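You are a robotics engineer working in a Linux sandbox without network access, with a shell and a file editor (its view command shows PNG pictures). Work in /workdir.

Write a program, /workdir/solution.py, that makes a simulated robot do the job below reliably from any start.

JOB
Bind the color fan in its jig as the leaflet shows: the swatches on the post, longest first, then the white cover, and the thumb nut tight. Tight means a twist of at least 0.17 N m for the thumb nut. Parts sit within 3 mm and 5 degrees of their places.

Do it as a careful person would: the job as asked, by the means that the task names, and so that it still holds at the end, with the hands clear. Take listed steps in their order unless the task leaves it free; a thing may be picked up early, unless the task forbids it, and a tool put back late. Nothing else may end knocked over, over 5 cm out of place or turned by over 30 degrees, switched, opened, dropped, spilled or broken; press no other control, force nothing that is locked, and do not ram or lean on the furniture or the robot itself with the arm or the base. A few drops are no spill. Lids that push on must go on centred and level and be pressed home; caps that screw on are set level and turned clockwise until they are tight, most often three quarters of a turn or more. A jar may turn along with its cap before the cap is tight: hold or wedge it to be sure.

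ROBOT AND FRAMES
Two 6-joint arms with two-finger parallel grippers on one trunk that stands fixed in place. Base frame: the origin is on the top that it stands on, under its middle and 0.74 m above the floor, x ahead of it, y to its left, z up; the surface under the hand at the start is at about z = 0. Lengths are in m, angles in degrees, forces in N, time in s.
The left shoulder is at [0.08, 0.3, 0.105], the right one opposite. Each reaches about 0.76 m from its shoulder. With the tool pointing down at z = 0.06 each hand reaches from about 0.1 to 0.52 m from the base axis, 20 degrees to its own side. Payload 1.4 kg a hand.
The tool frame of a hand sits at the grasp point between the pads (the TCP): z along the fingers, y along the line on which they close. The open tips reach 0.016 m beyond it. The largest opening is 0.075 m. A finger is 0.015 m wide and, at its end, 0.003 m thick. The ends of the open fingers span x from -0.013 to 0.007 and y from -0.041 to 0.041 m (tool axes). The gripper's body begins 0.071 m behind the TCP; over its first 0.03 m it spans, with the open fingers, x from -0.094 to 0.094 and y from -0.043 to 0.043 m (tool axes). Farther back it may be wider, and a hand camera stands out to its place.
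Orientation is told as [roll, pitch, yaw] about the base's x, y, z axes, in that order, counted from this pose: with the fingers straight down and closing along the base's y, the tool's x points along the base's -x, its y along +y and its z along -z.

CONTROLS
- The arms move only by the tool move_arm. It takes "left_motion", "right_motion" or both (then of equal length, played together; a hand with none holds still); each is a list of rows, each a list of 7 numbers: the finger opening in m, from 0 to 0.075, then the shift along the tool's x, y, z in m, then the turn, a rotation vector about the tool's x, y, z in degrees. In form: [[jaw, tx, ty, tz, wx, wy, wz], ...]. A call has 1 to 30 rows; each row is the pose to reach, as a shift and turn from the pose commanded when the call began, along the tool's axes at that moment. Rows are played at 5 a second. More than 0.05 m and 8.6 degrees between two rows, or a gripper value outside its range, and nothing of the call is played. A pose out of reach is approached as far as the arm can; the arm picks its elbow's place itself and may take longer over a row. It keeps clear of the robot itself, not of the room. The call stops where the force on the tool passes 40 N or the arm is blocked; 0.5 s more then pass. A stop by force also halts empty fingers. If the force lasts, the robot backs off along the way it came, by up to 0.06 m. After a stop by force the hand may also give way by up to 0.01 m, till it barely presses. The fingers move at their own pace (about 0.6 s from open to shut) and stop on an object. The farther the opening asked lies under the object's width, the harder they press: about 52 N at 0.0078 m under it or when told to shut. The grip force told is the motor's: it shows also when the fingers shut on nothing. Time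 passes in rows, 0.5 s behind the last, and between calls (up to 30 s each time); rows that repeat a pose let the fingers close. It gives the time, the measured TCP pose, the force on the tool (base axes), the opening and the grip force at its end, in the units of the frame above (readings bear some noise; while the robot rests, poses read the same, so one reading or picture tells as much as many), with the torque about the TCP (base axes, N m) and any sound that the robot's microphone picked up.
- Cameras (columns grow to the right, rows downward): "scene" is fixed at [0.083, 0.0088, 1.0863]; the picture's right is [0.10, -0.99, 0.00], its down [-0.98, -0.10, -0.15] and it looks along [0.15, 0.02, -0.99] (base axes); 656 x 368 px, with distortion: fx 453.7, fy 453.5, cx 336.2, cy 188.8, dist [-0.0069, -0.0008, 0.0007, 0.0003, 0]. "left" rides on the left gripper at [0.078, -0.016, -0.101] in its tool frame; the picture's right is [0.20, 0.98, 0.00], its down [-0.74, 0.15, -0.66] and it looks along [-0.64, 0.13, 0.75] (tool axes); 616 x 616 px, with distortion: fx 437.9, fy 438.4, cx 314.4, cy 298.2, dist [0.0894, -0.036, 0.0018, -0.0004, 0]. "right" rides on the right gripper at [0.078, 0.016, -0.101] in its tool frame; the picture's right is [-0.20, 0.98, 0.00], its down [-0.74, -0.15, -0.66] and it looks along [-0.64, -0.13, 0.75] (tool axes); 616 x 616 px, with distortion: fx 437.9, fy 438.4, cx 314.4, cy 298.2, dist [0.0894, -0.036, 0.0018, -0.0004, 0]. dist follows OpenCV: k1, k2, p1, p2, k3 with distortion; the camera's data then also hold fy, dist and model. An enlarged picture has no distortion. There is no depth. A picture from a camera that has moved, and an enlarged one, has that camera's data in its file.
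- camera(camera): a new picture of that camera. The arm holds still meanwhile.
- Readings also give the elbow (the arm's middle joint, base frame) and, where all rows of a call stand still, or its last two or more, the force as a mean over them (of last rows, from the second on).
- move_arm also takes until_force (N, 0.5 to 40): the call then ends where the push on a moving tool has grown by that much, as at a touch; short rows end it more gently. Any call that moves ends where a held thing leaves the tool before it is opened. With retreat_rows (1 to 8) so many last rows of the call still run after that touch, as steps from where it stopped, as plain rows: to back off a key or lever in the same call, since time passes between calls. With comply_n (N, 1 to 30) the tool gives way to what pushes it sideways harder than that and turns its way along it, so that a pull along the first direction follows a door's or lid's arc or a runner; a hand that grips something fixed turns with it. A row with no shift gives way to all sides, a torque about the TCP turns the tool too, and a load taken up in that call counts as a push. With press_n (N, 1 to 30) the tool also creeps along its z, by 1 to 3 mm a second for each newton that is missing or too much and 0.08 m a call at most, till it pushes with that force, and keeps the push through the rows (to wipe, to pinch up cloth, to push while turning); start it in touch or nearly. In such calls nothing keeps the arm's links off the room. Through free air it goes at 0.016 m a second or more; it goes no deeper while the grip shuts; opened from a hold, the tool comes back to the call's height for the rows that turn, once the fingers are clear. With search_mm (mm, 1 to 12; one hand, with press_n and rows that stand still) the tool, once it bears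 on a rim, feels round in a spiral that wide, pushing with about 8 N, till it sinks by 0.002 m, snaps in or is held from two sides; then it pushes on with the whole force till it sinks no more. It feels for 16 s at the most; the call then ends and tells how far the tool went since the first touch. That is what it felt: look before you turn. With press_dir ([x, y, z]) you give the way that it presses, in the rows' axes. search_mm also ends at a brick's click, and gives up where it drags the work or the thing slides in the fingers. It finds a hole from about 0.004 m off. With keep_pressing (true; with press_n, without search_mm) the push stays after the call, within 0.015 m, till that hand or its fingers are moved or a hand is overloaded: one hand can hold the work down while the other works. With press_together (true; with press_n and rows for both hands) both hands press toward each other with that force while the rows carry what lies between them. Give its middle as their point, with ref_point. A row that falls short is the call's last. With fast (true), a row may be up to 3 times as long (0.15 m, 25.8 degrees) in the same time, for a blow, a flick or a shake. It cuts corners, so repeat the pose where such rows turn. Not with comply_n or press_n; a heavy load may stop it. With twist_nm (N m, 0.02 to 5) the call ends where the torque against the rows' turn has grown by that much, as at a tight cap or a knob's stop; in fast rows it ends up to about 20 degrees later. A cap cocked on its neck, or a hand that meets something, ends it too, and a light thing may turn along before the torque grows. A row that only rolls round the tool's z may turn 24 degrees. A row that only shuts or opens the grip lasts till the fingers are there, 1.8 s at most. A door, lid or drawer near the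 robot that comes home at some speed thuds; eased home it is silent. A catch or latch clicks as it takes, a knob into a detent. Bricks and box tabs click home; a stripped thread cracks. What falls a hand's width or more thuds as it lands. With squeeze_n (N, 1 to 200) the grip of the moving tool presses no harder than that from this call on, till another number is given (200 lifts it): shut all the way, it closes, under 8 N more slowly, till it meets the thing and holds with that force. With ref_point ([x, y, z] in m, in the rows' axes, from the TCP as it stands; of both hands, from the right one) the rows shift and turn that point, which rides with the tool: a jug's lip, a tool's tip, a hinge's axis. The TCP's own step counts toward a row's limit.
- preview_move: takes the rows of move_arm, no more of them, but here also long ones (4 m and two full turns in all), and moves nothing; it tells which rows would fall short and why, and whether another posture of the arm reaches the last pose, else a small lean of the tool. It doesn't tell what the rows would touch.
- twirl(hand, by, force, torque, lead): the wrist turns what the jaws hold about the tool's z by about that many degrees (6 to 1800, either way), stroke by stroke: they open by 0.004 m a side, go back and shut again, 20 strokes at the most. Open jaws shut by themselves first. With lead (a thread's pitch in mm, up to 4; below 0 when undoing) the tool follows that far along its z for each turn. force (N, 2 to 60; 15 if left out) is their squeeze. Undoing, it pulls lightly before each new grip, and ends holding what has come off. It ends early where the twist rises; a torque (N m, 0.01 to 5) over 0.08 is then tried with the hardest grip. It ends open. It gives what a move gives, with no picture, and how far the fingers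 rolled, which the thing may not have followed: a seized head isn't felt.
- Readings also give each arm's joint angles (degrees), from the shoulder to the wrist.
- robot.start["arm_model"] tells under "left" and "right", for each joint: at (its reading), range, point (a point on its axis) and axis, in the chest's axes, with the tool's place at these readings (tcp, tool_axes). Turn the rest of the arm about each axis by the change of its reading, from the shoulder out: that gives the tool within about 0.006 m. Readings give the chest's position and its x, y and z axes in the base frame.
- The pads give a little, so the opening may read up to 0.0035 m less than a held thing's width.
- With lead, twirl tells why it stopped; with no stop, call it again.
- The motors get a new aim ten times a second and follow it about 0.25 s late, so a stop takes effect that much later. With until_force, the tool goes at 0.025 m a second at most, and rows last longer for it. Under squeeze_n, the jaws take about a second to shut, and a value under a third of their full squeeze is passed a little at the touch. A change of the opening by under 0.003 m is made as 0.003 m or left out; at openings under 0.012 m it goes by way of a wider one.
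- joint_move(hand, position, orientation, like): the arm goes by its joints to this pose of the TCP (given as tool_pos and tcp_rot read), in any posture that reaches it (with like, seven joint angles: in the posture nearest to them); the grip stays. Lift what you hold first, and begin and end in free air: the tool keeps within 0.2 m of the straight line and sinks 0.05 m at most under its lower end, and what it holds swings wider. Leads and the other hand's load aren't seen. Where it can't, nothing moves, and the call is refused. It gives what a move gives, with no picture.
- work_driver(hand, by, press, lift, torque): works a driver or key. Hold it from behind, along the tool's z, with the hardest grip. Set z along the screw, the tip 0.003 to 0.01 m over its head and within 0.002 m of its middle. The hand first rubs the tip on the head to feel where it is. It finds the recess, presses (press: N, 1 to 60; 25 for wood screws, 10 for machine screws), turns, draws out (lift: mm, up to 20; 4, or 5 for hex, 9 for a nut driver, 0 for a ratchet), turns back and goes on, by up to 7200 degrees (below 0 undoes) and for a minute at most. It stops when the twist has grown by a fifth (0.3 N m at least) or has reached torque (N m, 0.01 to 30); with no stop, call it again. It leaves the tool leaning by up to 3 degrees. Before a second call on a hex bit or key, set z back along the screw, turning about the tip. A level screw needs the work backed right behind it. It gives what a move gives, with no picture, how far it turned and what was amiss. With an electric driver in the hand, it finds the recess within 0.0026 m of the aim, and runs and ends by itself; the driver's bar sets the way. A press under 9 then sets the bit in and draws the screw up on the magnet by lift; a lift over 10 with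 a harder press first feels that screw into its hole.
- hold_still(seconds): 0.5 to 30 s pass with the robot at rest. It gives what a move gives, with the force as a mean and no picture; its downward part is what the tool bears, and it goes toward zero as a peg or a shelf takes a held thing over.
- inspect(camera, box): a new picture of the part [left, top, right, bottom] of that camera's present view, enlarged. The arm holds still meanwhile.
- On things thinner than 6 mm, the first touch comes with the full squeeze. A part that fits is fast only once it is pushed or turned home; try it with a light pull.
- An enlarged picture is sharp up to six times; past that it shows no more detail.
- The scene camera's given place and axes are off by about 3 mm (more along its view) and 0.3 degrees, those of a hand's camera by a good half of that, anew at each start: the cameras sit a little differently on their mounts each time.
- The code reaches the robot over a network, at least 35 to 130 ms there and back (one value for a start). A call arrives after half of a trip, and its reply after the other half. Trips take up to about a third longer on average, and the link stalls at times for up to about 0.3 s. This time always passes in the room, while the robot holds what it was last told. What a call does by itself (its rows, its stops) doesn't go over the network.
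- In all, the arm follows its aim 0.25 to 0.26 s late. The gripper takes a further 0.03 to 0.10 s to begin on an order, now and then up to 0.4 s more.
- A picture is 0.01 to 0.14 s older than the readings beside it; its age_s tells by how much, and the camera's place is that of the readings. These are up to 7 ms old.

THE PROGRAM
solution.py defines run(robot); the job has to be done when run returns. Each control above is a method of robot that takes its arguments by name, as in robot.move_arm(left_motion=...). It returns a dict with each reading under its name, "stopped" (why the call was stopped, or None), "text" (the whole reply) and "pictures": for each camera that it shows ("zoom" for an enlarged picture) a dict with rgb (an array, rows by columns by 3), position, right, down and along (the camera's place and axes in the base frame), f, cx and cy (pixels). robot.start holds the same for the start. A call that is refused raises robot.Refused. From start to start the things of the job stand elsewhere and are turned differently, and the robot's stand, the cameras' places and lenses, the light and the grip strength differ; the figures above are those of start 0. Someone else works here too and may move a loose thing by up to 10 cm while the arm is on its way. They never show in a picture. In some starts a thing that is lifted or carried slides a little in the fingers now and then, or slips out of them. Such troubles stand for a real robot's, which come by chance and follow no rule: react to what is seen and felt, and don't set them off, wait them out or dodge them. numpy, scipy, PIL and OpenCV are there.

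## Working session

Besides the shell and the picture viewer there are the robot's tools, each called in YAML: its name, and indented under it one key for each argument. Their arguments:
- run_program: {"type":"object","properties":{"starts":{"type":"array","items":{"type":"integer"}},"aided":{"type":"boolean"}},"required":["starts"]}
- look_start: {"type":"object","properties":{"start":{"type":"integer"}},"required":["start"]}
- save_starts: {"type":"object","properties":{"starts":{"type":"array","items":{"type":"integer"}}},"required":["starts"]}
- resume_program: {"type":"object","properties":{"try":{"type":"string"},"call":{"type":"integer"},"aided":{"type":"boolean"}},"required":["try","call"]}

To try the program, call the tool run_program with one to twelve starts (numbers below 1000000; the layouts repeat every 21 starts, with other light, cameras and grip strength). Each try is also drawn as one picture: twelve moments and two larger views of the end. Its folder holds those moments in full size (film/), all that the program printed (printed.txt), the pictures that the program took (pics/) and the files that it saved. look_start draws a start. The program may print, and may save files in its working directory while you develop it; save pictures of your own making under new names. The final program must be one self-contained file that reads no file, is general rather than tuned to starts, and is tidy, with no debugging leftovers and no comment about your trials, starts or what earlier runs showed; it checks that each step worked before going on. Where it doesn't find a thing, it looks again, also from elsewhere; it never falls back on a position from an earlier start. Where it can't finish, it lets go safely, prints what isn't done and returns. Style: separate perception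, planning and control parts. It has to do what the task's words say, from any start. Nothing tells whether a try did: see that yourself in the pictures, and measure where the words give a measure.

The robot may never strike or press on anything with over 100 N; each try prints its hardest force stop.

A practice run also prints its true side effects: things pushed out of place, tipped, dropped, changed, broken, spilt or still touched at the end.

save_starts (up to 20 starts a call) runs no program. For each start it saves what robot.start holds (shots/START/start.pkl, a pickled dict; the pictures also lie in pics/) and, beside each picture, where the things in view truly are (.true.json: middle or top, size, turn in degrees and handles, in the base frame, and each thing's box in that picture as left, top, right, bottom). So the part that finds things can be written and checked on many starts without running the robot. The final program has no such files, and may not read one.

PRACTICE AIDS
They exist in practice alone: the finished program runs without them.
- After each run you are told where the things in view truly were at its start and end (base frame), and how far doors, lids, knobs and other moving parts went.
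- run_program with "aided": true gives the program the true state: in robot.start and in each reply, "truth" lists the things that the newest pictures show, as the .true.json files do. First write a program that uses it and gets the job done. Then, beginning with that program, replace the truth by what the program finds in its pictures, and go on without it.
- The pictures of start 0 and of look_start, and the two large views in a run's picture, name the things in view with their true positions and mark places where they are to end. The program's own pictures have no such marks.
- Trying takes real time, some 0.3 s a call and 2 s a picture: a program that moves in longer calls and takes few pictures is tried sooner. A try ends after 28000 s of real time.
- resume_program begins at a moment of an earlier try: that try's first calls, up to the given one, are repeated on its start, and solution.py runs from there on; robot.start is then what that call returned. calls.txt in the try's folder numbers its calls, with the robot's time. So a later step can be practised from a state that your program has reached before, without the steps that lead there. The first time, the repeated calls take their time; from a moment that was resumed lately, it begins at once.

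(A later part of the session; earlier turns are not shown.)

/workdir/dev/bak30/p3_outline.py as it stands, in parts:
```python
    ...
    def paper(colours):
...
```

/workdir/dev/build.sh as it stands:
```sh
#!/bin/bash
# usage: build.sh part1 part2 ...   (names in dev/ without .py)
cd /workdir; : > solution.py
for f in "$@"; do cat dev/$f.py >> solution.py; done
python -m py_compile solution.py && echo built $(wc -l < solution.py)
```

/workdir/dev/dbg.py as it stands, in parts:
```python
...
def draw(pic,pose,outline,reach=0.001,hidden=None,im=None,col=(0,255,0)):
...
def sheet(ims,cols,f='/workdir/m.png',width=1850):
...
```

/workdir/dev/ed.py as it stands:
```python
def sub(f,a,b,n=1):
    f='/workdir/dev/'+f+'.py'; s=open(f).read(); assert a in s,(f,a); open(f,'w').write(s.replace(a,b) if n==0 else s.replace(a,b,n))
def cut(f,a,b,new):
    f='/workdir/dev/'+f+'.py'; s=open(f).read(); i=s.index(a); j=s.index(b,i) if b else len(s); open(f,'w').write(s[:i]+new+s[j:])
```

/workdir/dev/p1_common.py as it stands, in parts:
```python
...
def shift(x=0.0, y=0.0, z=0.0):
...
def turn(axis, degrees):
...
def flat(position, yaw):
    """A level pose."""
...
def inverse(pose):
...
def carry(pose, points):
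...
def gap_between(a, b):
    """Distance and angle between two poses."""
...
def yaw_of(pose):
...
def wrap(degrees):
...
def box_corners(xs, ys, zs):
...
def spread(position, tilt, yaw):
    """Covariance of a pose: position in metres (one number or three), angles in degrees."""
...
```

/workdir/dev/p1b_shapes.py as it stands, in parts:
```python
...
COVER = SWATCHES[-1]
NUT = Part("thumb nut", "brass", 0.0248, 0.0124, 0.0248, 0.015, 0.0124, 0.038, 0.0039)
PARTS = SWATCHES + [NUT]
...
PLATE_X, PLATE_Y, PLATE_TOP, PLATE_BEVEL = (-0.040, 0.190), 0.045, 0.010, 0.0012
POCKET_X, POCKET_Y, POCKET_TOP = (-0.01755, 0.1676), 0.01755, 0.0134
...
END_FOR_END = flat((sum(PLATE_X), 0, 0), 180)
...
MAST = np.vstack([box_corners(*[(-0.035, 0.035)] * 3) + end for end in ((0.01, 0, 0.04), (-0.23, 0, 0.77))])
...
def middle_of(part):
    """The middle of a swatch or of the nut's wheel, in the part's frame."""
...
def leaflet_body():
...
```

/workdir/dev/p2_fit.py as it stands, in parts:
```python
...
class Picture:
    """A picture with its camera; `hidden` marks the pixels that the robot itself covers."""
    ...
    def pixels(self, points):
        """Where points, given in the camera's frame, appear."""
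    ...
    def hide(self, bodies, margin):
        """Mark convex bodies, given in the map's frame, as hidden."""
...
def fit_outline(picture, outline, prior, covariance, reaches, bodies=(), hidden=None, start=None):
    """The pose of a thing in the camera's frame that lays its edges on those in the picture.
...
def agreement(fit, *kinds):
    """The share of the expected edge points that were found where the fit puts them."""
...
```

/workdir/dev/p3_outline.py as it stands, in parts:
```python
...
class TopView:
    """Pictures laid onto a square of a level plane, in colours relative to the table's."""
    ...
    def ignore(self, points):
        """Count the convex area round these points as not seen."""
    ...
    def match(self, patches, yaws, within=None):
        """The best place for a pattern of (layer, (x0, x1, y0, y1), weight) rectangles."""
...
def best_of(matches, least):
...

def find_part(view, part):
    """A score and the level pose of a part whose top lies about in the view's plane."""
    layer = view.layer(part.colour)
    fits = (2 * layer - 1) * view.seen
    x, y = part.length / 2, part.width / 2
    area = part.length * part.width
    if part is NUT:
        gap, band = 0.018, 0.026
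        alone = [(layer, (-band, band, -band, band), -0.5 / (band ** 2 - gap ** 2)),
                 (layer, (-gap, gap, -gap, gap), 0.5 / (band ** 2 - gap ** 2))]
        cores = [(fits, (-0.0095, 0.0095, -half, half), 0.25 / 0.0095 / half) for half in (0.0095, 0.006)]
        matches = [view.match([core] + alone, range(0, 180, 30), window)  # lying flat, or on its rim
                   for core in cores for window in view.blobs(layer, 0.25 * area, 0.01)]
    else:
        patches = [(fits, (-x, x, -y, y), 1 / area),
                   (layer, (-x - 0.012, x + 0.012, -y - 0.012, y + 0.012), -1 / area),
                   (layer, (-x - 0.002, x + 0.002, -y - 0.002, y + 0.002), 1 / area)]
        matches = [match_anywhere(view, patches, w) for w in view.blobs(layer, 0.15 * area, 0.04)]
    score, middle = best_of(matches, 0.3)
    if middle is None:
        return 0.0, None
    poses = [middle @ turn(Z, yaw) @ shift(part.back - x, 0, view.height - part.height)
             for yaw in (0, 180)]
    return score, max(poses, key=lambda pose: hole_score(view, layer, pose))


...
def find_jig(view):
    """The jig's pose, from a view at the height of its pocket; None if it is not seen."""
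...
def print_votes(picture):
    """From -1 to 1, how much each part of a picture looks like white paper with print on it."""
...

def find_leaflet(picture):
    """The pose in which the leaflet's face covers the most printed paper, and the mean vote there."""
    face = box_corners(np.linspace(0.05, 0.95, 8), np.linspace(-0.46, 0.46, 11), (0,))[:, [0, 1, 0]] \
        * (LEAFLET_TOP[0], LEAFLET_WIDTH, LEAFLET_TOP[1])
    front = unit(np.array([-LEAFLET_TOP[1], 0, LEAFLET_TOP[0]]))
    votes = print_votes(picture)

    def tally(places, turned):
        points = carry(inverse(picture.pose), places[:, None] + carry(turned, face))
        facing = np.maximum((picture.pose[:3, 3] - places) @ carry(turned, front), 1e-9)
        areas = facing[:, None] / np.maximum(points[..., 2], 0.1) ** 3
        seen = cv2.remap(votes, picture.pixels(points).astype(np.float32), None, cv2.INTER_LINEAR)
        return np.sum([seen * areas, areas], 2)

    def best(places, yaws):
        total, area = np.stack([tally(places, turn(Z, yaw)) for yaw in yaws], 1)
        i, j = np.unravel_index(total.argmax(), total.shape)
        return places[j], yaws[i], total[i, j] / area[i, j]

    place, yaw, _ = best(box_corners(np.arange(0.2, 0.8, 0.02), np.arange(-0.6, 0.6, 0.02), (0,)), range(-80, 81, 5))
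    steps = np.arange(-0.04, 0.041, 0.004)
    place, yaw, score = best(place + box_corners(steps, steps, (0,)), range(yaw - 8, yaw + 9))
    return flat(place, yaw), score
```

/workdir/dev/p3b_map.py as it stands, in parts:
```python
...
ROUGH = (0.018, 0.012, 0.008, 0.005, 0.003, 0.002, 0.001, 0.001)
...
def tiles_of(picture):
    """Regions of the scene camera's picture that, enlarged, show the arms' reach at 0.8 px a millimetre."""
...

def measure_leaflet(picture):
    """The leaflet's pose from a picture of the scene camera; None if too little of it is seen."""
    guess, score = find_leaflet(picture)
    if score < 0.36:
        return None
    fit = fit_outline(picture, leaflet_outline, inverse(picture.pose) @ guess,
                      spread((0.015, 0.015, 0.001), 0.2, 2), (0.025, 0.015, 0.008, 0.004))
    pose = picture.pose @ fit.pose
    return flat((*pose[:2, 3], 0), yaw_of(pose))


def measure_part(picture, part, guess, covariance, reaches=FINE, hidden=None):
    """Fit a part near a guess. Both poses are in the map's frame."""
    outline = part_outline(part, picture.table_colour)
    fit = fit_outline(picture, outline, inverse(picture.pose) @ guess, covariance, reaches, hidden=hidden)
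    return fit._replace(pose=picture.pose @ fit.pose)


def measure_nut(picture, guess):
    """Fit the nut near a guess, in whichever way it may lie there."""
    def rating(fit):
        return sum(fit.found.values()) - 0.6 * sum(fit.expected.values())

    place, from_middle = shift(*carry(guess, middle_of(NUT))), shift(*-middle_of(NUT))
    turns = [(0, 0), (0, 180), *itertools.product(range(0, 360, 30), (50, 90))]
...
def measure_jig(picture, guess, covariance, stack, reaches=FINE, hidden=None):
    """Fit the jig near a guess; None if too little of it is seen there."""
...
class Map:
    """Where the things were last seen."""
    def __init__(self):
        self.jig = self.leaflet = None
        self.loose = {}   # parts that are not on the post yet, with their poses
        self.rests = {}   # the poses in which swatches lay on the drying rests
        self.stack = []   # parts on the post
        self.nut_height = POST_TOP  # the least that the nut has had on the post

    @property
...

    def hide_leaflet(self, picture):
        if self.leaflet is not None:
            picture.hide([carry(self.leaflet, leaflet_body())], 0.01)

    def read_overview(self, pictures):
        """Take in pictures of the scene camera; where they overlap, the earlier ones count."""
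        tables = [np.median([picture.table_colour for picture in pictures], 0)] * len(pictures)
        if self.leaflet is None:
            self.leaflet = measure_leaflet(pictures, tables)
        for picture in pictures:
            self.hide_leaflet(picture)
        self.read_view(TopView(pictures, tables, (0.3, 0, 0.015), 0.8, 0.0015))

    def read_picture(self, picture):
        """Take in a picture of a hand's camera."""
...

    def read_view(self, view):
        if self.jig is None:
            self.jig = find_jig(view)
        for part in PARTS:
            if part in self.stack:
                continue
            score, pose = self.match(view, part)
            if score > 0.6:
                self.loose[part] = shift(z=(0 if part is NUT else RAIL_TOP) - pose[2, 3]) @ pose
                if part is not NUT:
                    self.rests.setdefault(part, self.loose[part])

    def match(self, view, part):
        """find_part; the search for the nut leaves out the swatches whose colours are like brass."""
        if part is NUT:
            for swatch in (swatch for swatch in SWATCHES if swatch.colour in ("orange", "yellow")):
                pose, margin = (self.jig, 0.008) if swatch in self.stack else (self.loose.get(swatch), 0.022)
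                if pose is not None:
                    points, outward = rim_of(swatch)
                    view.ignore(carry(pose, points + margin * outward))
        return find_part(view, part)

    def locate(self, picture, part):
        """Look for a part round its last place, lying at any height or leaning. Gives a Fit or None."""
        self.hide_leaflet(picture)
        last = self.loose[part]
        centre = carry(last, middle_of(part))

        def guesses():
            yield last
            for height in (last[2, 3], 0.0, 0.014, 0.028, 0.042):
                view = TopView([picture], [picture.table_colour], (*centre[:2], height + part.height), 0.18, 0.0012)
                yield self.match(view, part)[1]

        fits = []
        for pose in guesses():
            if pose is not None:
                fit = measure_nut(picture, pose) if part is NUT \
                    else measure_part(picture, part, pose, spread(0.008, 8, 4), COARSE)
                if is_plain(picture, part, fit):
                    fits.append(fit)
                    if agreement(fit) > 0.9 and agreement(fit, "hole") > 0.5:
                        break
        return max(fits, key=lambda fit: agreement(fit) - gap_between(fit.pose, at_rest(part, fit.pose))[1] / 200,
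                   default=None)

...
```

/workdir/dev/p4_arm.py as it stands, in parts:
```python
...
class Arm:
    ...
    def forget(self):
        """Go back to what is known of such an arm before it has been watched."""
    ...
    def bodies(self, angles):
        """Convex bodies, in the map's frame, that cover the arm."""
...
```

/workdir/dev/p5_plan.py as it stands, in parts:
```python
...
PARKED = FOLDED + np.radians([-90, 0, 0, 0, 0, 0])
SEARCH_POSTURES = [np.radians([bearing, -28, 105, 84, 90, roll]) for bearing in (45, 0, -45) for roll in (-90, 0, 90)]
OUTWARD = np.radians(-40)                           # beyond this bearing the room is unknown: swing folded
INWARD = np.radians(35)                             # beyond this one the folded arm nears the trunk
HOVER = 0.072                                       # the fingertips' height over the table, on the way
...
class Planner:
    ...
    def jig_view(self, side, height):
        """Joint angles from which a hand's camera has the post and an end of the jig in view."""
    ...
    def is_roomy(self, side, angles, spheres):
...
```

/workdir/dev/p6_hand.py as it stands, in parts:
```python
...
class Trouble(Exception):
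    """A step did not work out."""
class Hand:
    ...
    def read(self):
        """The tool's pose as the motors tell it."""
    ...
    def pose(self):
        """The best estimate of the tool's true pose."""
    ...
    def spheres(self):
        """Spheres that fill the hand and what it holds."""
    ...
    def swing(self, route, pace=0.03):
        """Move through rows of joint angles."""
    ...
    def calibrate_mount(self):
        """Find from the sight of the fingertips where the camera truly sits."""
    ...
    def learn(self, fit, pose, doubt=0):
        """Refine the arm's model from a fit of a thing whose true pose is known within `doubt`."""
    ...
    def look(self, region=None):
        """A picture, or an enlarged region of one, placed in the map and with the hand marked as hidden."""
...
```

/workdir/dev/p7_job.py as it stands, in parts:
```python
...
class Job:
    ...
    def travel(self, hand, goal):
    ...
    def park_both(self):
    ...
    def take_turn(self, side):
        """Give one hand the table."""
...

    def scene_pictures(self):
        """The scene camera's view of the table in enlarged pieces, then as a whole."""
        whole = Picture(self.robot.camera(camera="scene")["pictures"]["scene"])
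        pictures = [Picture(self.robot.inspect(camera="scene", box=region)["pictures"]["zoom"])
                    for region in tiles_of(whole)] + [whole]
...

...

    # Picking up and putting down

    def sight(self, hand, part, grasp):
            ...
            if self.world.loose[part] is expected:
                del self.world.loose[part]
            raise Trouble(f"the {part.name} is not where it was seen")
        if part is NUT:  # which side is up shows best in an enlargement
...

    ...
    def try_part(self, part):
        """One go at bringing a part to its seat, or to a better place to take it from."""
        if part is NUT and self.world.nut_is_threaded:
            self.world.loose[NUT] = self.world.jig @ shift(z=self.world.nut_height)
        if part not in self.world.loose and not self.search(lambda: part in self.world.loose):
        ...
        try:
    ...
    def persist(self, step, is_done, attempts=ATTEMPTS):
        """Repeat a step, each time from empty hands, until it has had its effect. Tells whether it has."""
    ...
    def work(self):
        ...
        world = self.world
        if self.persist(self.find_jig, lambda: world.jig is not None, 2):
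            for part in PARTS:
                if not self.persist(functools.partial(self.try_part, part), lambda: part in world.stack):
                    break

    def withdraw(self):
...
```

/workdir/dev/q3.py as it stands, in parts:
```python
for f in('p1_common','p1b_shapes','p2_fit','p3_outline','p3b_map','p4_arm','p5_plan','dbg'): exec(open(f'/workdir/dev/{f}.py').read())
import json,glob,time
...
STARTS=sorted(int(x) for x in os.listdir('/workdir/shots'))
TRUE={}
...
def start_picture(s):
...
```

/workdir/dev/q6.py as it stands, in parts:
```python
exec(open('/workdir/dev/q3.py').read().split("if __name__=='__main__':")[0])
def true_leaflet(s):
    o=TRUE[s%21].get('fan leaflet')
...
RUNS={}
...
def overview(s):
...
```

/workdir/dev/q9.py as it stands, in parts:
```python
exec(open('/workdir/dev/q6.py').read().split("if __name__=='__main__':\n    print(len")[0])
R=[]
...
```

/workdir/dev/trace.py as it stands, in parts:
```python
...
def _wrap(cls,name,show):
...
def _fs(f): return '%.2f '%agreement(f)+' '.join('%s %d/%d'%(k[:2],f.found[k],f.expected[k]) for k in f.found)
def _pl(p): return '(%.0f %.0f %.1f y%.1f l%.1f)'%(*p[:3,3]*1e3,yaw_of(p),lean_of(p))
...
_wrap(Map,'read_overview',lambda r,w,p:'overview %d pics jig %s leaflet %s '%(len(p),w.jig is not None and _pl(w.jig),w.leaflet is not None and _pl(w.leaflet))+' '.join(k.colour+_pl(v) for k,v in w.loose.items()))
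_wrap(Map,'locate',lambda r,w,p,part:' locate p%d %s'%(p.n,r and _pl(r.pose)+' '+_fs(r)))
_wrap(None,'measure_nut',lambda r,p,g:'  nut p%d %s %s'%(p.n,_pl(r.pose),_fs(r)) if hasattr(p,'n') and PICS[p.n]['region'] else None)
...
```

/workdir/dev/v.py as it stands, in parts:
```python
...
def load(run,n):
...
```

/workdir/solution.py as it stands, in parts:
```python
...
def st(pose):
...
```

View /workdir/m.png

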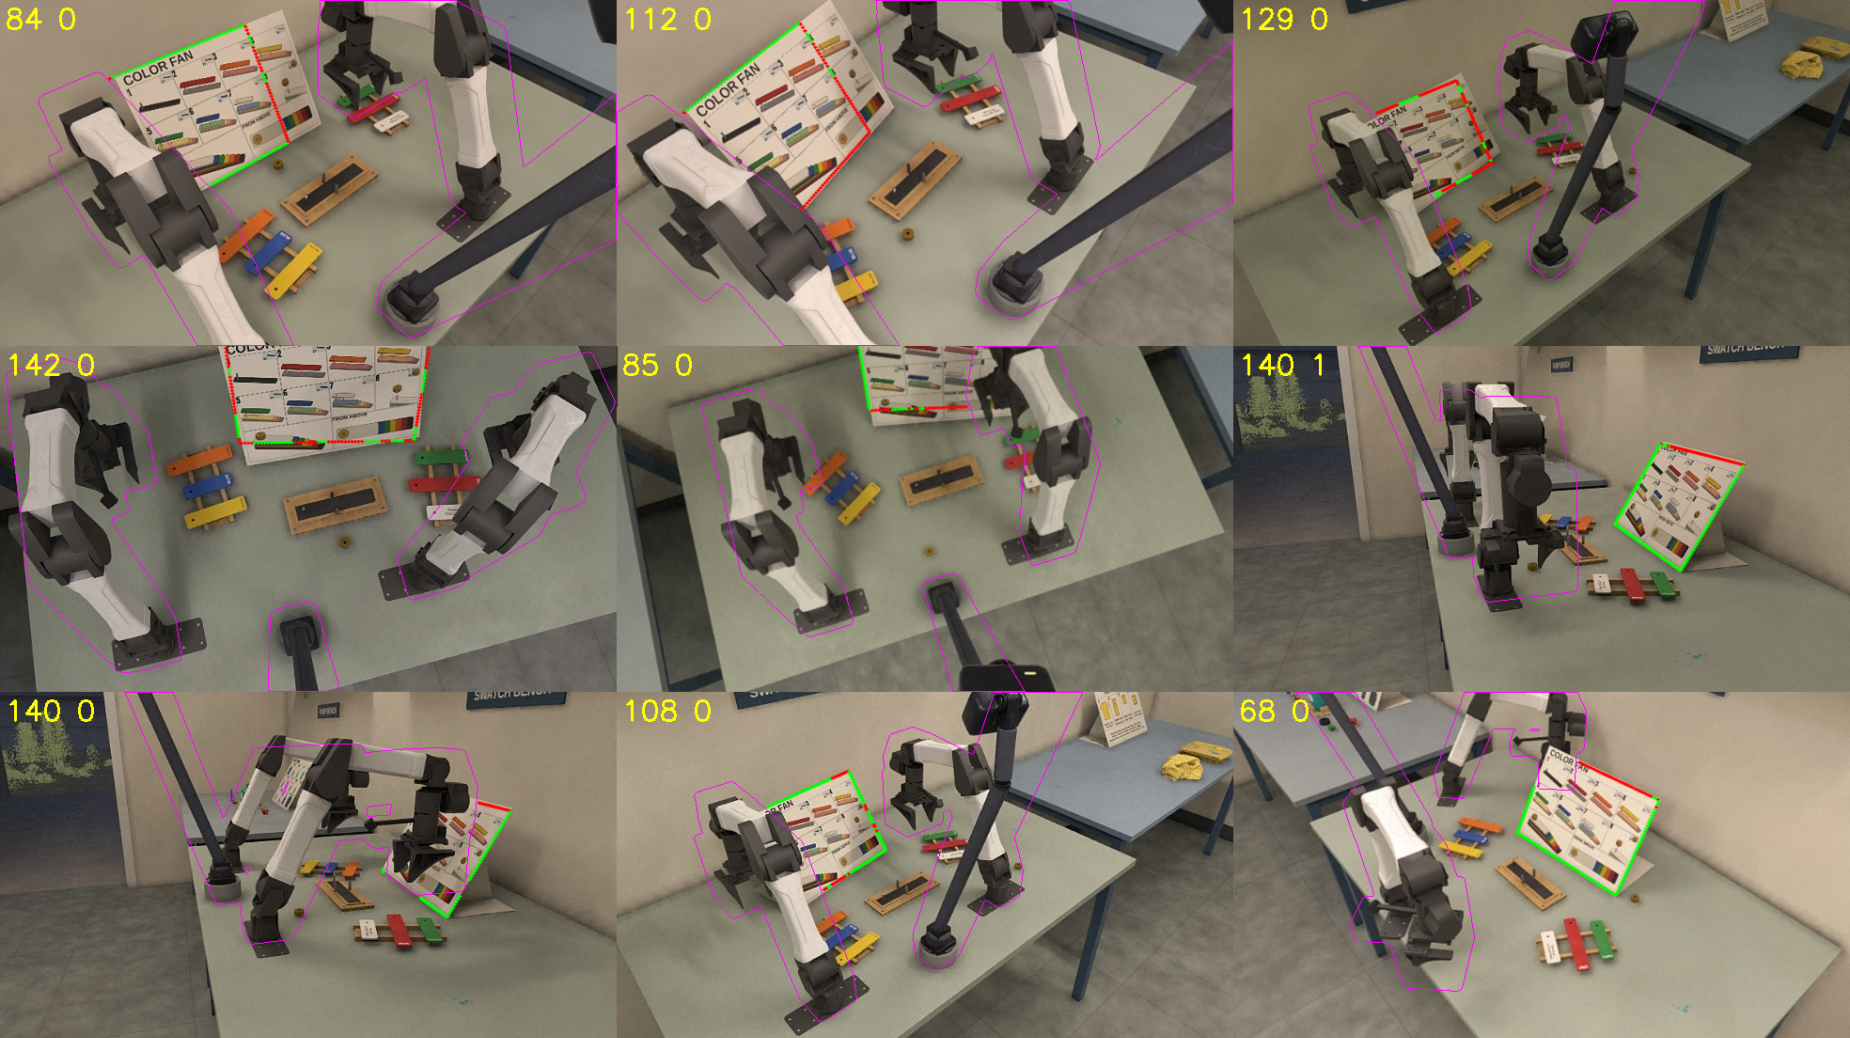

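```bash
cd /workdir; cat > /tmp/e.py <<'E'
exec(open('/workdir/dev/ed.py').read())
cut('p3b_map','def measure_leaflet(','def measure_part(','''def measure_leaflet(picture):
    """Fit the leaflet in a picture of the scene camera; None if too little of it is seen."""
    guess = inverse(picture.pose) @ find_leaflet(picture)
    fits = [fit_outline(picture, leaflet_outline, guess @ shift(*offset), spread((0.02, 0.02, 0.001), 0.2, 3),
                        (0.025, 0.015, 0.008, 0.004))
            for offset in box_corners((0, -0.03, -0.06, 0.03), 0.04 * np.arange(-3, 4), (0,))]
    fit = max(fits, key=lambda fit: rating(fit, 0.3))
    return fit._replace(pose=picture.pose @ fit.pose)


''')
sub('p3b_map','''    def rating(fit):
        return sum(fit.found.values()) - 0.6 * sum(fit.expected.values())

''','')
s=open('/workdir/dev/p2_fit.py').read()
s=s.rstrip('\n')+'''


def rating(fit, par=0.6):
    """By how many the edge points that were found exceed a share of the expected ones."""
    return sum(fit.found.values()) - par * sum(fit.expected.values())


'''
open('/workdir/dev/p2_fit.py','w').write(s)
cut('p3_outline','def find_leaflet(picture):','    face =','''def find_leaflet(picture):
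    """The pose in which the leaflet's face covers the most printed paper."""
''')
s=open('/workdir/dev/p3_outline.py').read(); i=s.index('    def tally(places')
open('/workdir/dev/p3_outline.py','w').write(s[:i]+'''    places = box_corners(np.arange(0.2, 0.8, 0.02), np.arange(-0.6, 0.6, 0.02), (0,))

    def best_at(yaw):
        points = carry(inverse(picture.pose), places[:, None] + carry(turn(Z, yaw), face))
        facing = np.maximum((picture.pose[:3, 3] - places) @ carry(turn(Z, yaw), front), 0)
        areas = facing[:, None] / np.maximum(points[..., 2], 0.1) ** 3
        scores = np.sum(areas * cv2.remap(votes, picture.pixels(points).astype(np.float32), None, cv2.INTER_LINEAR), 1)
        return scores.max(), flat(places[scores.argmax()], yaw)

    return best_of(map(best_at, range(-80, 81, 3)), -np.inf)[1]


''')
sub('p3_outline','''    votes = print_votes(picture)

    places''','''    votes = print_votes(picture)
    places''')
E
python /tmp/e.py; cat > dev/q7.py <<'E'
exec(open('/workdir/dev/q6.py').read().split("if __name__=='__main__':\n    print(len")[0])
def err(L,p):
    c=leaflet_body(); return np.abs(carry(inverse(L),carry(p,c))-c)[:,:2].max(0)*1e3
def one(a):
    s,k=a
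    if k: p=overview(s)[1][-1]
    else: p=start_picture(s); p.hide([MAST],0.008)
    t=time.time(); f=measure_leaflet(p); t=time.time()-t; L=true_leaflet(s); q=flat((*f.pose[:2,3],0),yaw_of(f.pose))
    im=draw(p,inverse(p.pose)@f.pose,leaflet_outline,0.004); cv2.putText(im,'%d %d'%a,(5,30),0,1,(0,255,255),2)
    return s,k,rating(f,0.3),sum(f.found.values()),sum(f.expected.values()),err(L,q),im,t
if __name__=='__main__':
    with Pool(2) as P: K=P.map(one,[(s,1) for s in sorted(RUNS)]+[(s,0) for s in STARTS])
    for k in(1,0): print(np.percentile([r[2] for r in K if r[1]==k],[0,2,5,10,25,50]),np.percentile([r[5] for r in K if r[1]==k],[50,90,97],axis=0).T.round().tolist())
    for r in sorted(K,key=lambda r:r[2]):
        if max(r[5])>18 or r[2]<40: print(*r[:2],'%.2f'%r[2],*r[3:5],r[5].round())
    print(np.mean([r[7] for r in K]))
    sheet([r[6] for r in sorted(K,key=lambda r:-max(r[5]))[2:11]],3)
E
time python dev/q7.py
```

```text
[ 0.    43.992 64.97  71.68  74.875 94.4  ] [[6.0, 9.0, 15.0], [5.0, 9.0, 26.0]]
[ 4.5   36.67  43.78  46.94  58.775 74.45 ] [[6.0, 11.0, 13.0], [4.0, 9.0, 14.0]]
52 1 0.00 0 0 [486. 403.]
52 0 4.50 9 15 [318. 352.]
140 0 30.30 51 69 [ 3. 25.]
135 0 36.80 83 154 [11. 10.]
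68 0 49.20 93 146 [13. 21.]
140 1 74.60 128 178 [ 7. 34.]
0.9891138946687853
real	1m18.773s
user	2m30.857s
sys	0m1.255s
```

```bash
cd /workdir; cat > /tmp/e.py <<'E'
exec(open('/workdir/dev/ed.py').read())
sub('p3b_map','''    """Fit the leaflet in a picture of the scene camera; None if too little of it is seen."""''','''    """The leaflet's pose from a picture of the scene camera; None if too little of it is seen."""''')
sub('p3b_map','''    fit = max(fits, key=lambda fit: rating(fit, 0.3))
    return fit._replace(pose=picture.pose @ fit.pose)
''','''    fit = max(fits, key=lambda fit: rating(fit, 0.3))
    pose = picture.pose @ fit.pose
    return flat((*pose[:2, 3], 0), yaw_of(pose)) if rating(fit, 0.3) > 25 else None
''')
sub('p3b_map','''        if self.leaflet is None:
            self.leaflet = measure_leaflet(pictures, tables)
''','')
sub('p3b_map','''    def read_view(self, view):
        if self.jig is None:''','''    def read_view(self, view):
        view.ignore(box_corners((-1, 0.03), (-1, 1), (0,)))  # behind the arms
        if self.jig is None:''')
sub('p3b_map','''        self.stack = []   # parts on the post
''','''        self.stack = []   # parts on the post
        self.false_leads = []  # parts with the places where they were sought in vain
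''')
sub('p3b_map','''    def hide_leaflet(self''','''    def give_up_place(self, part):
        self.false_leads.append((part, carry(self.loose.pop(part), middle_of(part))))

    def hide_leaflet(self''')
sub('p3b_map','''            score, pose = self.match(view, part)
''','''            score, pose = self.match(view, part, [place for other, place in self.false_leads if other is part])
''')
sub('p3b_map','def match(self, view, part):','def match(self, view, part, shunned=()):')
sub('p3b_map','return find_part(view, part)','return find_part(view, part, shunned)')
sub('p3_outline','''def find_part(view, part):
    """A score and the level pose of a part whose top lies about in the view's plane."""''','''def find_part(view, part, shunned):
    """A score and the level pose of a part whose top lies about in the view's plane, away from shunned places."""''')
sub('p3_outline','''    score, middle = best_of(matches, 0.3)
    if middle is None:
        return 0.0, None''','''    score, middle = best_of([(score, pose) for score, pose in matches
                             if all(np.linalg.norm(pose[:2, 3] - place[:2]) > 0.015 for place in shunned)], 0.3)
    if middle is None:
        return 0.0, None''')
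cut('p7_job','    def scene_pictures(self):','    # Picking up and putting down','''    def scene_picture(self, region=None):
        """A picture of the scene camera, or an enlarged region of its view, with the robot marked as hidden."""
        picture = Picture(self.robot.inspect(camera="scene", box=region)["pictures"]["zoom"] if region
                          else self.robot.camera(camera="scene")["pictures"]["scene"])
        picture.hide([MAST] + [body for hand in self.hands.values() for body in hand.arm.bodies(hand.angles)], 0.008)
        return picture

    def scene_pictures(self):
        """The scene camera's view of the table in enlarged pieces, then as a whole."""
        whole = self.scene_picture()
        return [self.scene_picture(region) for region in tiles_of(whole)] + [whole]

    def tour(self, rolls):
        """Bring one hand after the other into postures for looking round, and yield it in each."""
        for side, bearing, roll in itertools.product(self.hands, (45, 0, -45), rolls):
            hand, posture = self.take_turn(side), LOOKING + np.radians([bearing, 0, 0, 0, 0, roll])
            route = self.planner.route(side, hand.angles, posture, hand.spheres())
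            if route and self.planner.is_roomy(side, posture, hand.spheres()):
                hand.swing(route)
                yield hand

    def survey(self):
        """The first look round, with the arms in as many postures as it takes to show the leaflet and the jig.

        The leaflet comes first, because its drawings look like the parts.
        """
        world, pictures = self.world, self.scene_pictures()
        self.park_both()
        tour = self.tour([0])
        while True:
            fresh = self.scene_pictures()
            pictures = fresh + pictures
            if world.leaflet is None:
                world.leaflet = measure_leaflet(fresh[-1])
            if world.leaflet is not None:
                world.read_overview(pictures)
            if world.jig is not None or not next(tour, None):
                return

    def search(self, found):
        """Look from above, then with each hand's camera, until `found()`. Tells whether it came to that."""
        self.park_both()
        self.world.read_overview(self.scene_pictures())
        tour = self.tour([-90, 0, 90])
        while not found():
            hand = next(tour, None)
            if hand is None:
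                self.world.false_leads.clear()
                return False
            self.world.read_picture(hand.look())
        return True

    def calibrate(self, hand):
        """Learn from a look at the jig how the arm differs from its readings."""
        world = self.world
        hand.arm.forget()
        hand.calibrate_mount()
        for height in HOVER + np.array([0.02, 0.06, 0.0]):
            self.travel(hand, self.planner.jig_view(hand.side, height))
            fits = world.locate_jig(hand.look())
            pins = [agreement(fit, "pin") if fit else 0.0 for fit in fits]
            if pins[1] > max(pins[0] + 0.3, 0.7) and not world.stack:
                world.jig = world.jig @ END_FOR_END
                raise Trouble("the jig lies the other way round")
            if fits[0] and agreement(fits[0], "end", "pin") > 0.7:
                hand.learn(fits[0], world.jig)
                hand.calibrated = True
                return
        if not world.stack:
            world.jig = None
        raise Trouble("the jig does not lie as it was seen")

''')
sub('p3b_map','''    def locate(self, picture, part):''','''    def locate_jig(self, picture):
        """Fit the jig round its mapped place, as it is mapped and end for end. Gives a Fit or None for each."""
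        self.hide_leaflet(picture)
        middle = carry(self.jig, (np.mean(PLATE_X), 0, POCKET_TOP))
        found = find_jig(TopView([picture], [picture.table_colour], middle, 0.2, 0.0015))
        guesses = [self.jig]
        if found is not None:
            guesses.append(min(found, found @ END_FOR_END, key=lambda pose: gap_between(pose, self.jig)[1]))
        fits = [[measure_jig(picture, guess @ way, spread(0.02, 5, 5), self.stack, ROUGH) for guess in guesses]
                for way in (np.eye(4), END_FOR_END)]
        return [max(filter(None, some), key=rating, default=None) for some in fits]

    def locate(self, picture, part):''')
sub('p7_job','''                del self.world.loose[part]
            raise Trouble(f"the {part.name} is not where it was seen")''','''                self.world.give_up_place(part)
            raise Trouble(f"the {part.name} is not where it was seen")''')
sub('p7_job','''            del self.world.loose[part]
            raise Trouble(f"the {part.name} lies where''','''            self.world.give_up_place(part)
            raise Trouble(f"the {part.name} lies where''')
sub('p7_job','''        if part is NUT and self.world.nut_is_threaded:
            self.world.loose[NUT] =''','''        if self.world.jig is None and not self.search(lambda: self.world.jig is not None):
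            raise Trouble("the jig is not found")
        if part is NUT and self.world.nut_is_threaded:
            self.world.loose[NUT] =''')
sub('p7_job','''        if self.persist(self.find_jig, lambda: world.jig is not None, 2):
            for part in PARTS:
                if not self.persist(functools.partial(self.try_part, part), lambda: part in world.stack):
                    break
''','''        self.persist(self.survey, lambda: world.leaflet is not None, 2)
        for part in PARTS:
            if not self.persist(functools.partial(self.try_part, part), lambda: part in world.stack):
                break
''')
sub('p5_plan','''SEARCH_POSTURES = [np.radians([bearing, -28, 105, 84, 90, roll]) for bearing in (45, 0, -45) for roll in (-90, 0, 90)]
''','''LOOKING = np.radians([0.0, -28, 105, 84, 90, 0])    # the hand high and near the shoulder
''')
E
python /tmp/e.py; sed -n 110,215p dev/p6_hand.py; cat dev/b.sh
```

```text
    def aim_anew(self, goal):
        """The command for a true pose, when the last nudge has been held up on its way down."""
        return shift(z=self.lead - (self.aim - self.read)[2, 3]) @ self.aim @ self.step_to(goal)

    def ease(self):
        """Take the push off what holds the hand up."""
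        self.play([self.aim_anew(self.pose)])

    def dab(self, goal, lift):
        """Lift the hand a little off what holds it up, and come down anew toward a true pose."""
        aim = self.aim_anew(goal)
        self.play([shift(z=lift) @ self.aim] + [shift(z=share * lift) @ aim for share in np.linspace(1, 0, 6)])

    def wriggle(self, goal, radius):
        """Push toward a true pose and stroke to and fro across it, so that a hole finds its way over an edge."""
        aim = self.aim_anew(goal)
        stroke = radius * np.array([0.7, 1, 0.3, -0.7, -1, -0.3])
        self.play([shift(*way * direction) @ aim for direction in circle(1.0, 3) for way in stroke] + [aim])

    def arc(self, degrees, pace):
        """Commands that turn the held nut clockwise about its upright axis, beginning with the present one."""
        centre = shift(*(self.pose @ self.held)[:3, 3])
        goals = [centre @ turn(Z, -angle) @ inverse(centre) @ self.pose
                 for angle in np.linspace(0, degrees, int(degrees / pace) + 2)]
        poses = self.arm.chain(self.arm.solve(goals)[0])[0]
        return list(self.aim @ inverse(poses[0]) @ poses)

    def come_back(self, path):
        """Let go of the nut and turn back over it along the commands that it has been turned by.

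        Some of the push has to stay until then, or the hand may lift the fan out of its pocket.
        """
        self.set_jaw(opening_for(NUT))
        back = [shift(z=PUSH) @ aim for aim in path[::-2] + path[:1]]
        self.play(back + [blend(back[-1], path[0], 0.5), path[0]], fast=True)

    def screw(self, degrees, twist):
        """One stroke: push on the held nut and turn it, let go, and come back. Tells whether it met the twist."""
        path = self.arc(degrees, 7.5)
        self.play([shift(z=-share * PUSH) @ path[0] for share in (0.5, 1)])
        met = self.play([shift(z=-PUSH) @ aim for aim in path[1:]], twist_nm=twist)
        if met:
            done = np.argmin([gap_between(aim, self.aim)[1] for aim in path])
            path = [shift(z=PUSH / 4) @ aim for aim in path[:done + 1]]
        else:
            self.free_twists.append(self.twist)
            self.play([shift(z=PUSH / 2) @ self.aim])
        self.come_back(path)
        return met

    def strain(self, degrees, twist):
        """A stroke in small steps, up to this twist beyond the friction. Gives the twist that was reached."""
        friction = max(0.08, np.median(self.free_twists)) if len(self.free_twists) > 2 else 0.12
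        path, reached = self.arc(degrees, 4), [0.0]
        for aim in path[1:]:
            self.play([shift(z=-PUSH) @ aim] * 3)
            reached.append(self.twist - friction)
            if reached[-1] > twist or reached[-1] < max(reached) - 0.12:  # or the fingers slip
                break
        self.play([shift(z=PUSH / 2) @ self.aim])
        self.come_back(path[:len(reached)])
        return max(reached)

    def swing(self, route, pace=0.03):
        """Move through rows of joint angles."""
        path = []
        for start, end in zip([self.angles, *route], route):
            poses = self.arm.chain(np.linspace(start, end, 9))[0]
            way, angle = np.max([gap_between(a, b) for a, b in zip(poses, poses[1:])], 0) * 8
            count = int(max(way / pace, angle / 6.5)) + 1
            path += list(self.arm.chain(np.linspace(start, end, count + 1)[1:])[0])
        self.aim = self.read
        offset = inverse(self.arm.chain(self.angles)[0][0]) @ self.read
        self.play([pose @ offset for pose in path])
        self.aim = self.read

    def set_jaw(self, opening):
        self.jaw = float(opening)
        if opening:
            self.part = None
        self.play([self.aim] * 3)

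    def calibrate_mount(self):
        """Find from the sight of the fingertips where the camera truly sits."""
        reply = self.robot.inspect(camera=self.side, box=[150, 110, 480, 440])
        self.mount = measure_mount(Picture(reply["pictures"]["zoom"]), self.mount, self.gap)

    def learn(self, fit, pose, doubt=0):
        """Refine the arm's model from a fit of a thing whose true pose is known within `doubt`."""
        self.arm.learn(self.angles, self.read, inverse(self.pose) @ fit.pose, pose, fit.covariance + doubt)

    def look(self, region=None):
        """A picture, or an enlarged region of one, placed in the map and with the hand marked as hidden."""
        if region is None:
            picture = Picture(self.robot.camera(camera=self.side)["pictures"][self.side])
        else:
            picture = Picture(self.robot.inspect(camera=self.side, box=region)["pictures"]["zoom"])
        picture.pose = self.pose @ self.mount
        picture.hidden = picture.covered_by([carry(inverse(self.mount), body)
                                             for body in gripper_bodies(self.gap)], 0.0015)
        return picture


#!/bin/bash
/workdir/dev/build.sh p1_common p1b_shapes p2_fit p3_outline p3b_map p4_arm p5_plan p6_hand p7_job "$@"
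```

```bash
cd /workdir; cat > /tmp/e.py <<'E'
exec(open('/workdir/dev/ed.py').read())
sub('p7_job','''        if not world.stack:
            world.jig = None''','''        if not world.stack and not any(other.calibrated for other in self.hands.values()):
            world.jig = None''')
E
python /tmp/e.py; cat > dev/q10.py <<'E'
exec(open('/workdir/dev/q6.py').read().split("if __name__=='__main__':\n    print(len")[0])
def own(s):
    T=dict(TRUE[s%21])
    for f in glob.glob(f'/workdir/shots/{s}/pics/*.true.json'):
        t=json.load(open(f)); t=t if isinstance(t,list) else t.get('things',t)
        for o in t: T[o['name']]=o
    return T
def one(s):
    a,b=overview(s); w=Map(); w.leaflet=measure_leaflet(b[-1]); T=own(s); out=[]
    if w.leaflet is None: w.leaflet=true_leaflet(s)
    w.read_overview(b+a)
    o=[v for k,v in T.items() if 'jig' in k][0]
    if w.jig is None: out.append('NO JIG')
    else:
        d=(carry(w.jig,(0.075,0,0))[:2]-o['centre'][:2])*1e3; dy=wrap(yaw_of(w.jig)-o['yaw'])
        if np.abs(d).max()>10 or abs(dy)>3: out.append('jig %s %.0f'%(d.round(),dy))
    for p in PARTS:
        if p not in w.loose: out.append('no '+p.colour); continue
        o=T.get(p.name) or [v for k,v in T.items() if p.name.split()[-1] in k and (p is NUT or 'back' not in k)][0]
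        d=(carry(w.loose[p],middle_of(p))[:2]-o['centre'][:2])*1e3; dy=0 if p is NUT else wrap(yaw_of(w.loose[p])-o['yaw'])
        if np.abs(d).max()>14 or abs(dy)>5: out.append('%s %s %.0f'%(p.colour,d.round(),dy))
    return s,out
if __name__=='__main__':
    print({k:(np.round(v['centre'],3),v['yaw']) for k,v in TRUE[0].items()})
    with Pool(2) as P:
        for s,o in P.map(one,sorted(RUNS)):
            if o: print(s,o)
E
time python dev/q10.py
```

```text
{'red swatch': (array([ 0.441, -0.379,  0.014]), -95.0), 'orange swatch': (array([0.342, 0.127, 0.014]), -81.0), 'yellow swatch': (array([0.207, 0.106, 0.014]), -81.0), 'green swatch': (array([ 0.509, -0.385,  0.014]), -95.0), 'blue swatch': (array([0.274, 0.116, 0.014]), -81.0), 'fan front cover': (array([ 0.374, -0.373,  0.014]), -95.0), 'thumb nut': (array([ 0.456, -0.057,  0.008]), 171.0), 'drying rest': (array([ 0.441, -0.379,  0.006]), -95.0), 'fan back cover': (array([ 0.318, -0.1  ,  0.028]), -90.0), 'fan leaflet': (array([ 0.602, -0.032,  0.133]), -93.0)}multiprocessing.pool.RemoteTraceback: 
"""
Traceback (most recent call last):
  File "/workdir/dev/q10.py", line 12, in one
    o=[v for k,v in T.items() if 'jig' in k][0]
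      ~~~~~~~~~~~~~~~~~~~~~~~~~~~~~~~~~~~~~~^^^
IndexError: list index out of range
"""

The above exception was the direct cause of the following exception:

Traceback (most recent call last):
  File "/workdir/dev/q10.py", line 26, in <module>
    for s,o in P.map(one,sorted(RUNS)):
               ~~~~~^^^^^^^^^^^^^^^^^^
IndexError: list index out of range

real	0m15.065s
user	0m27.946s
sys	0m1.606s
```

```bash
cd /workdir; sed -i "s/o=\[v for k,v in T.items() if 'jig' in k\]\[0\]/o=T['fan back cover']/; s/carry(w.jig,(0.075,0,0))/carry(w.jig,(0.075,0,0))/; s/^    print({k.*$//" dev/q10.py; time python dev/q10.py
```

```text
multiprocessing.pool.RemoteTraceback: 
"""
Traceback (most recent call last):
  File "/workdir/dev/q10.py", line 12, in one
    o=T['fan back cover']
      ~^^^^^^^^^^^^^^^^^^
KeyError: 'fan back cover'
"""

The above exception was the direct cause of the following exception:

Traceback (most recent call last):
  File "/workdir/dev/q10.py", line 26, in <module>
    for s,o in P.map(one,sorted(RUNS)):
               ~~~~~^^^^^^^^^^^^^^^^^^
KeyError: 'fan back cover'

real	1m20.203s
user	2m20.314s
sys	0m5.258s
```

```bash
cd /workdir; python - <<'E'
s=open('dev/q10.py').read()
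s=s.replace("o=T['fan back cover']","o=T.get('fan back cover')").replace("    else:\n        d=(carry(w.jig","    elif o:\n        d=(carry(w.jig")
s=s.replace("""        o=T.get(p.name) or [v for k,v in T.items() if p.name.split()[-1] in k and (p is NUT or 'back' not in k)][0]
""","""        o=T.get('fan front cover' if p is COVER else p.name)
        if not o: continue
""")
open('dev/q10.py','w').write(s)
E
time python dev/q10.py
```

```text
6 ['no white']
7 ['no yellow']
12 ['no white']
15 ['no white']
16 ['jig [-4. 14.] -0', 'no yellow', 'no white', 'brass [-5. 14.] 0']
50 ['NO JIG', 'red [2. 1.] -180', 'no green', 'no white']
52 ['jig [-14.  20.] -178', 'red [-4. 13.] -177', 'no orange', 'no yellow', 'no blue', 'brass [-9. 16.] 0']
54 ['no white']
59 ['no yellow', 'no blue', 'no white']
72 ['jig [-14.   6.] -0', 'no red', 'no orange', 'no yellow', 'no green', 'blue [ -55. -624.] -158', 'no white']
79 ['no red', 'no orange', 'no yellow', 'no blue', 'no white']
84 ['jig [-2. 15.] -0', 'no orange', 'brass [-5. 16.] 0']
93 ['jig [-8. 13.] -0', 'no red', 'no orange', 'no yellow', 'no green', 'blue [ -15. -619.] -158', 'no white', 'brass [-161.  -37.] 0']
101 ['no yellow', 'no white']
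108 ['no red', 'no orange', 'no blue', 'no white', 'no brass']
122 ['jig [ 4. -7.] -180']
129 ['no red', 'no orange', 'no blue', 'no white', 'no brass']
139 ['no red', 'white [561. 691.] 46']
140 ['jig [-4.  6.] -180', 'red [ 3. 23.] 0', 'orange [-1. 28.] -179', 'no yellow', 'green [ 4. 19.] 0', 'blue [ 6. 42.] 2', 'white [ 2. 22.] 0', 'no brass']
real	1m20.901s
user	2m32.925s
sys	0m5.486s
```

```bash
cd /workdir; cat > dev/q11.py <<'E'
exec(open('/workdir/dev/q6.py').read().split("if __name__=='__main__':\n    print(len")[0])
def one(s):
    a,b=overview(s); w=Map(); w.leaflet=true_leaflet(s); ps=b+a
    for p in ps: w.hide_leaflet(p)
    tables=[np.median([p.table_colour for p in ps],0)]*len(ps)
    v=TopView(ps,tables,(0.3,0,0.015),0.8,0.0015)
    im=(v.colours*130).clip(0,255); im[~v.seen]=im[~v.seen]*0+(60,0,60); im=im[200:800,350:730].astype(np.uint8)[...,::-1].transpose(1,0,2)[::-1,::-1].copy()
    cv2.putText(im,str(s),(5,30),0,1,(0,255,255),2)
    print(s,len(b),tables[0],['%s %.2f'%(p.colour,w.match(v,p)[0]) for p in PARTS]); return im
if __name__=='__main__':
    with Pool(2) as P: sheet(P.map(one,[int(x) for x in sys.argv[1:]]),3)
E
python dev/q11.py 79 108 72 50 59 139 101 52 16
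```

```text
79 5 [140.  135.5 115.5] ['red 0.54', 'orange 0.00', 'yellow 0.49', 'green 0.88', 'blue 0.34', 'white 0.54', 'brass 0.93']
108 5 [146.5 143.  125. ] ['red 0.38', 'orange 0.00', 'yellow 0.73', 'green 0.61', 'blue 0.50', 'white 0.00', 'brass 0.47']
101 5 [118.5 115.5  99. ] ['red 0.64', 'orange 0.79', 'yellow 0.44', 'green 0.91', 'blue 0.83', 'white 0.32', 'brass 0.96']
52 5 [149.5 143.5 122. ] ['red 0.68', 'orange 0.00', 'yellow 0.00', 'green 0.73', 'blue 0.79', 'white 0.81', 'brass 0.83']
72 3 [153.5 144.5 116.5] ['red 0.00', 'orange 0.00', 'yellow 0.00', 'green 0.00', 'blue 0.82', 'white 0.35', 'brass 0.92']
50 5 [138.5 135.  110. ] ['red 0.69', 'orange 0.97', 'yellow 0.93', 'green 0.00', 'blue 0.91', 'white 0.53', 'brass 0.97']
59 5 [125. 122. 101.] ['red 0.66', 'orange 0.62', 'yellow 0.32', 'green 0.89', 'blue 0.83', 'white 0.00', 'brass 0.99']
139 5 [123.5 118.5 102.5] ['red 0.00', 'orange 0.87', 'yellow 0.84', 'green 0.61', 'blue 0.88', 'white 0.64', 'brass 0.99']
16 7 [145.5 143.5 125.5] ['red 0.91', 'orange 0.97', 'yellow 0.00', 'green 0.90', 'blue 0.91', 'white 0.57', 'brass 0.99']
```

View /workdir/m.png

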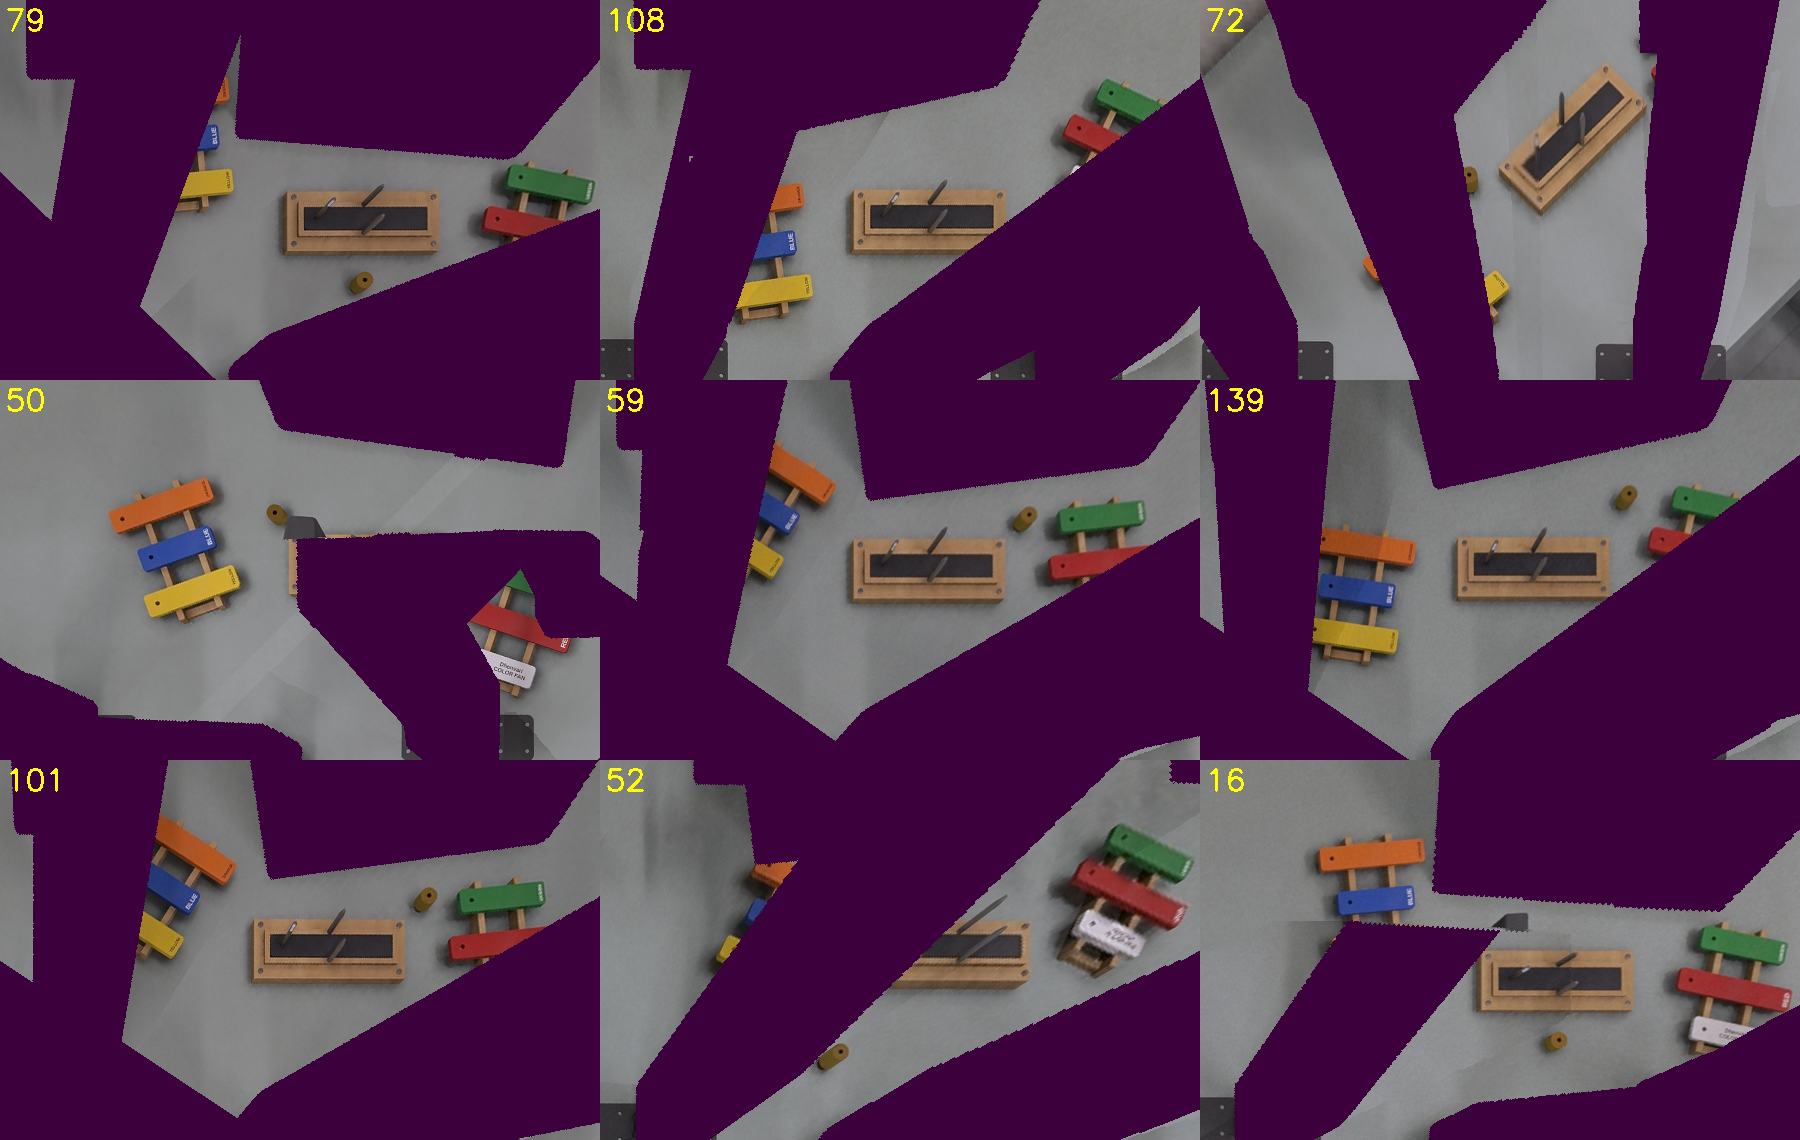

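```bash
cd /workdir; python - <<'E'
s=open('dev/trace.py').read()
s=s.replace("_wrap(Map,'locate',","_wrap(None,'measure_leaflet',lambda r,p:'#%d leaflet %s'%(JOB[0].robot.n,r is not None and _pl(r)))\n_wrap(Map,'give_up_place',lambda r,w,part:' false lead %s %s'%(part.name,(w.false_leads[-1][1]*1e3).round()))\n_wrap(Job,'search',lambda r,j,f:'#%d searched %s jig %s '%(j.robot.n,r,j.world.jig is not None and _pl(j.world.jig))+' '.join(k.colour+_pl(v) for k,v in j.world.loose.items()))\n_wrap(Map,'locate_jig',lambda r,w,p:' jig p%d '%p.n+' | '.join('None' if f is None else _fs(f)+st(inverse(w.jig)@f.pose) for f in r))\n_wrap(Map,'locate',")
open('dev/trace.py','w').write(s)
E
grep -n "SEARCH_POSTURES\|find_jig" dev/p*.py; dev/b.sh dbg trace; python -c "
import ast;ast.parse(open('solution.py').read())"; awk 'length>120' dev/p*.py
```

```text
dev/p3_outline.py:323:def find_jig(view):
dev/p3b_map.py:155:            self.jig = find_jig(view)
dev/p3b_map.py:179:        found = find_jig(TopView([picture], [picture.table_colour], middle, 0.2, 0.0015))
built 2259
```

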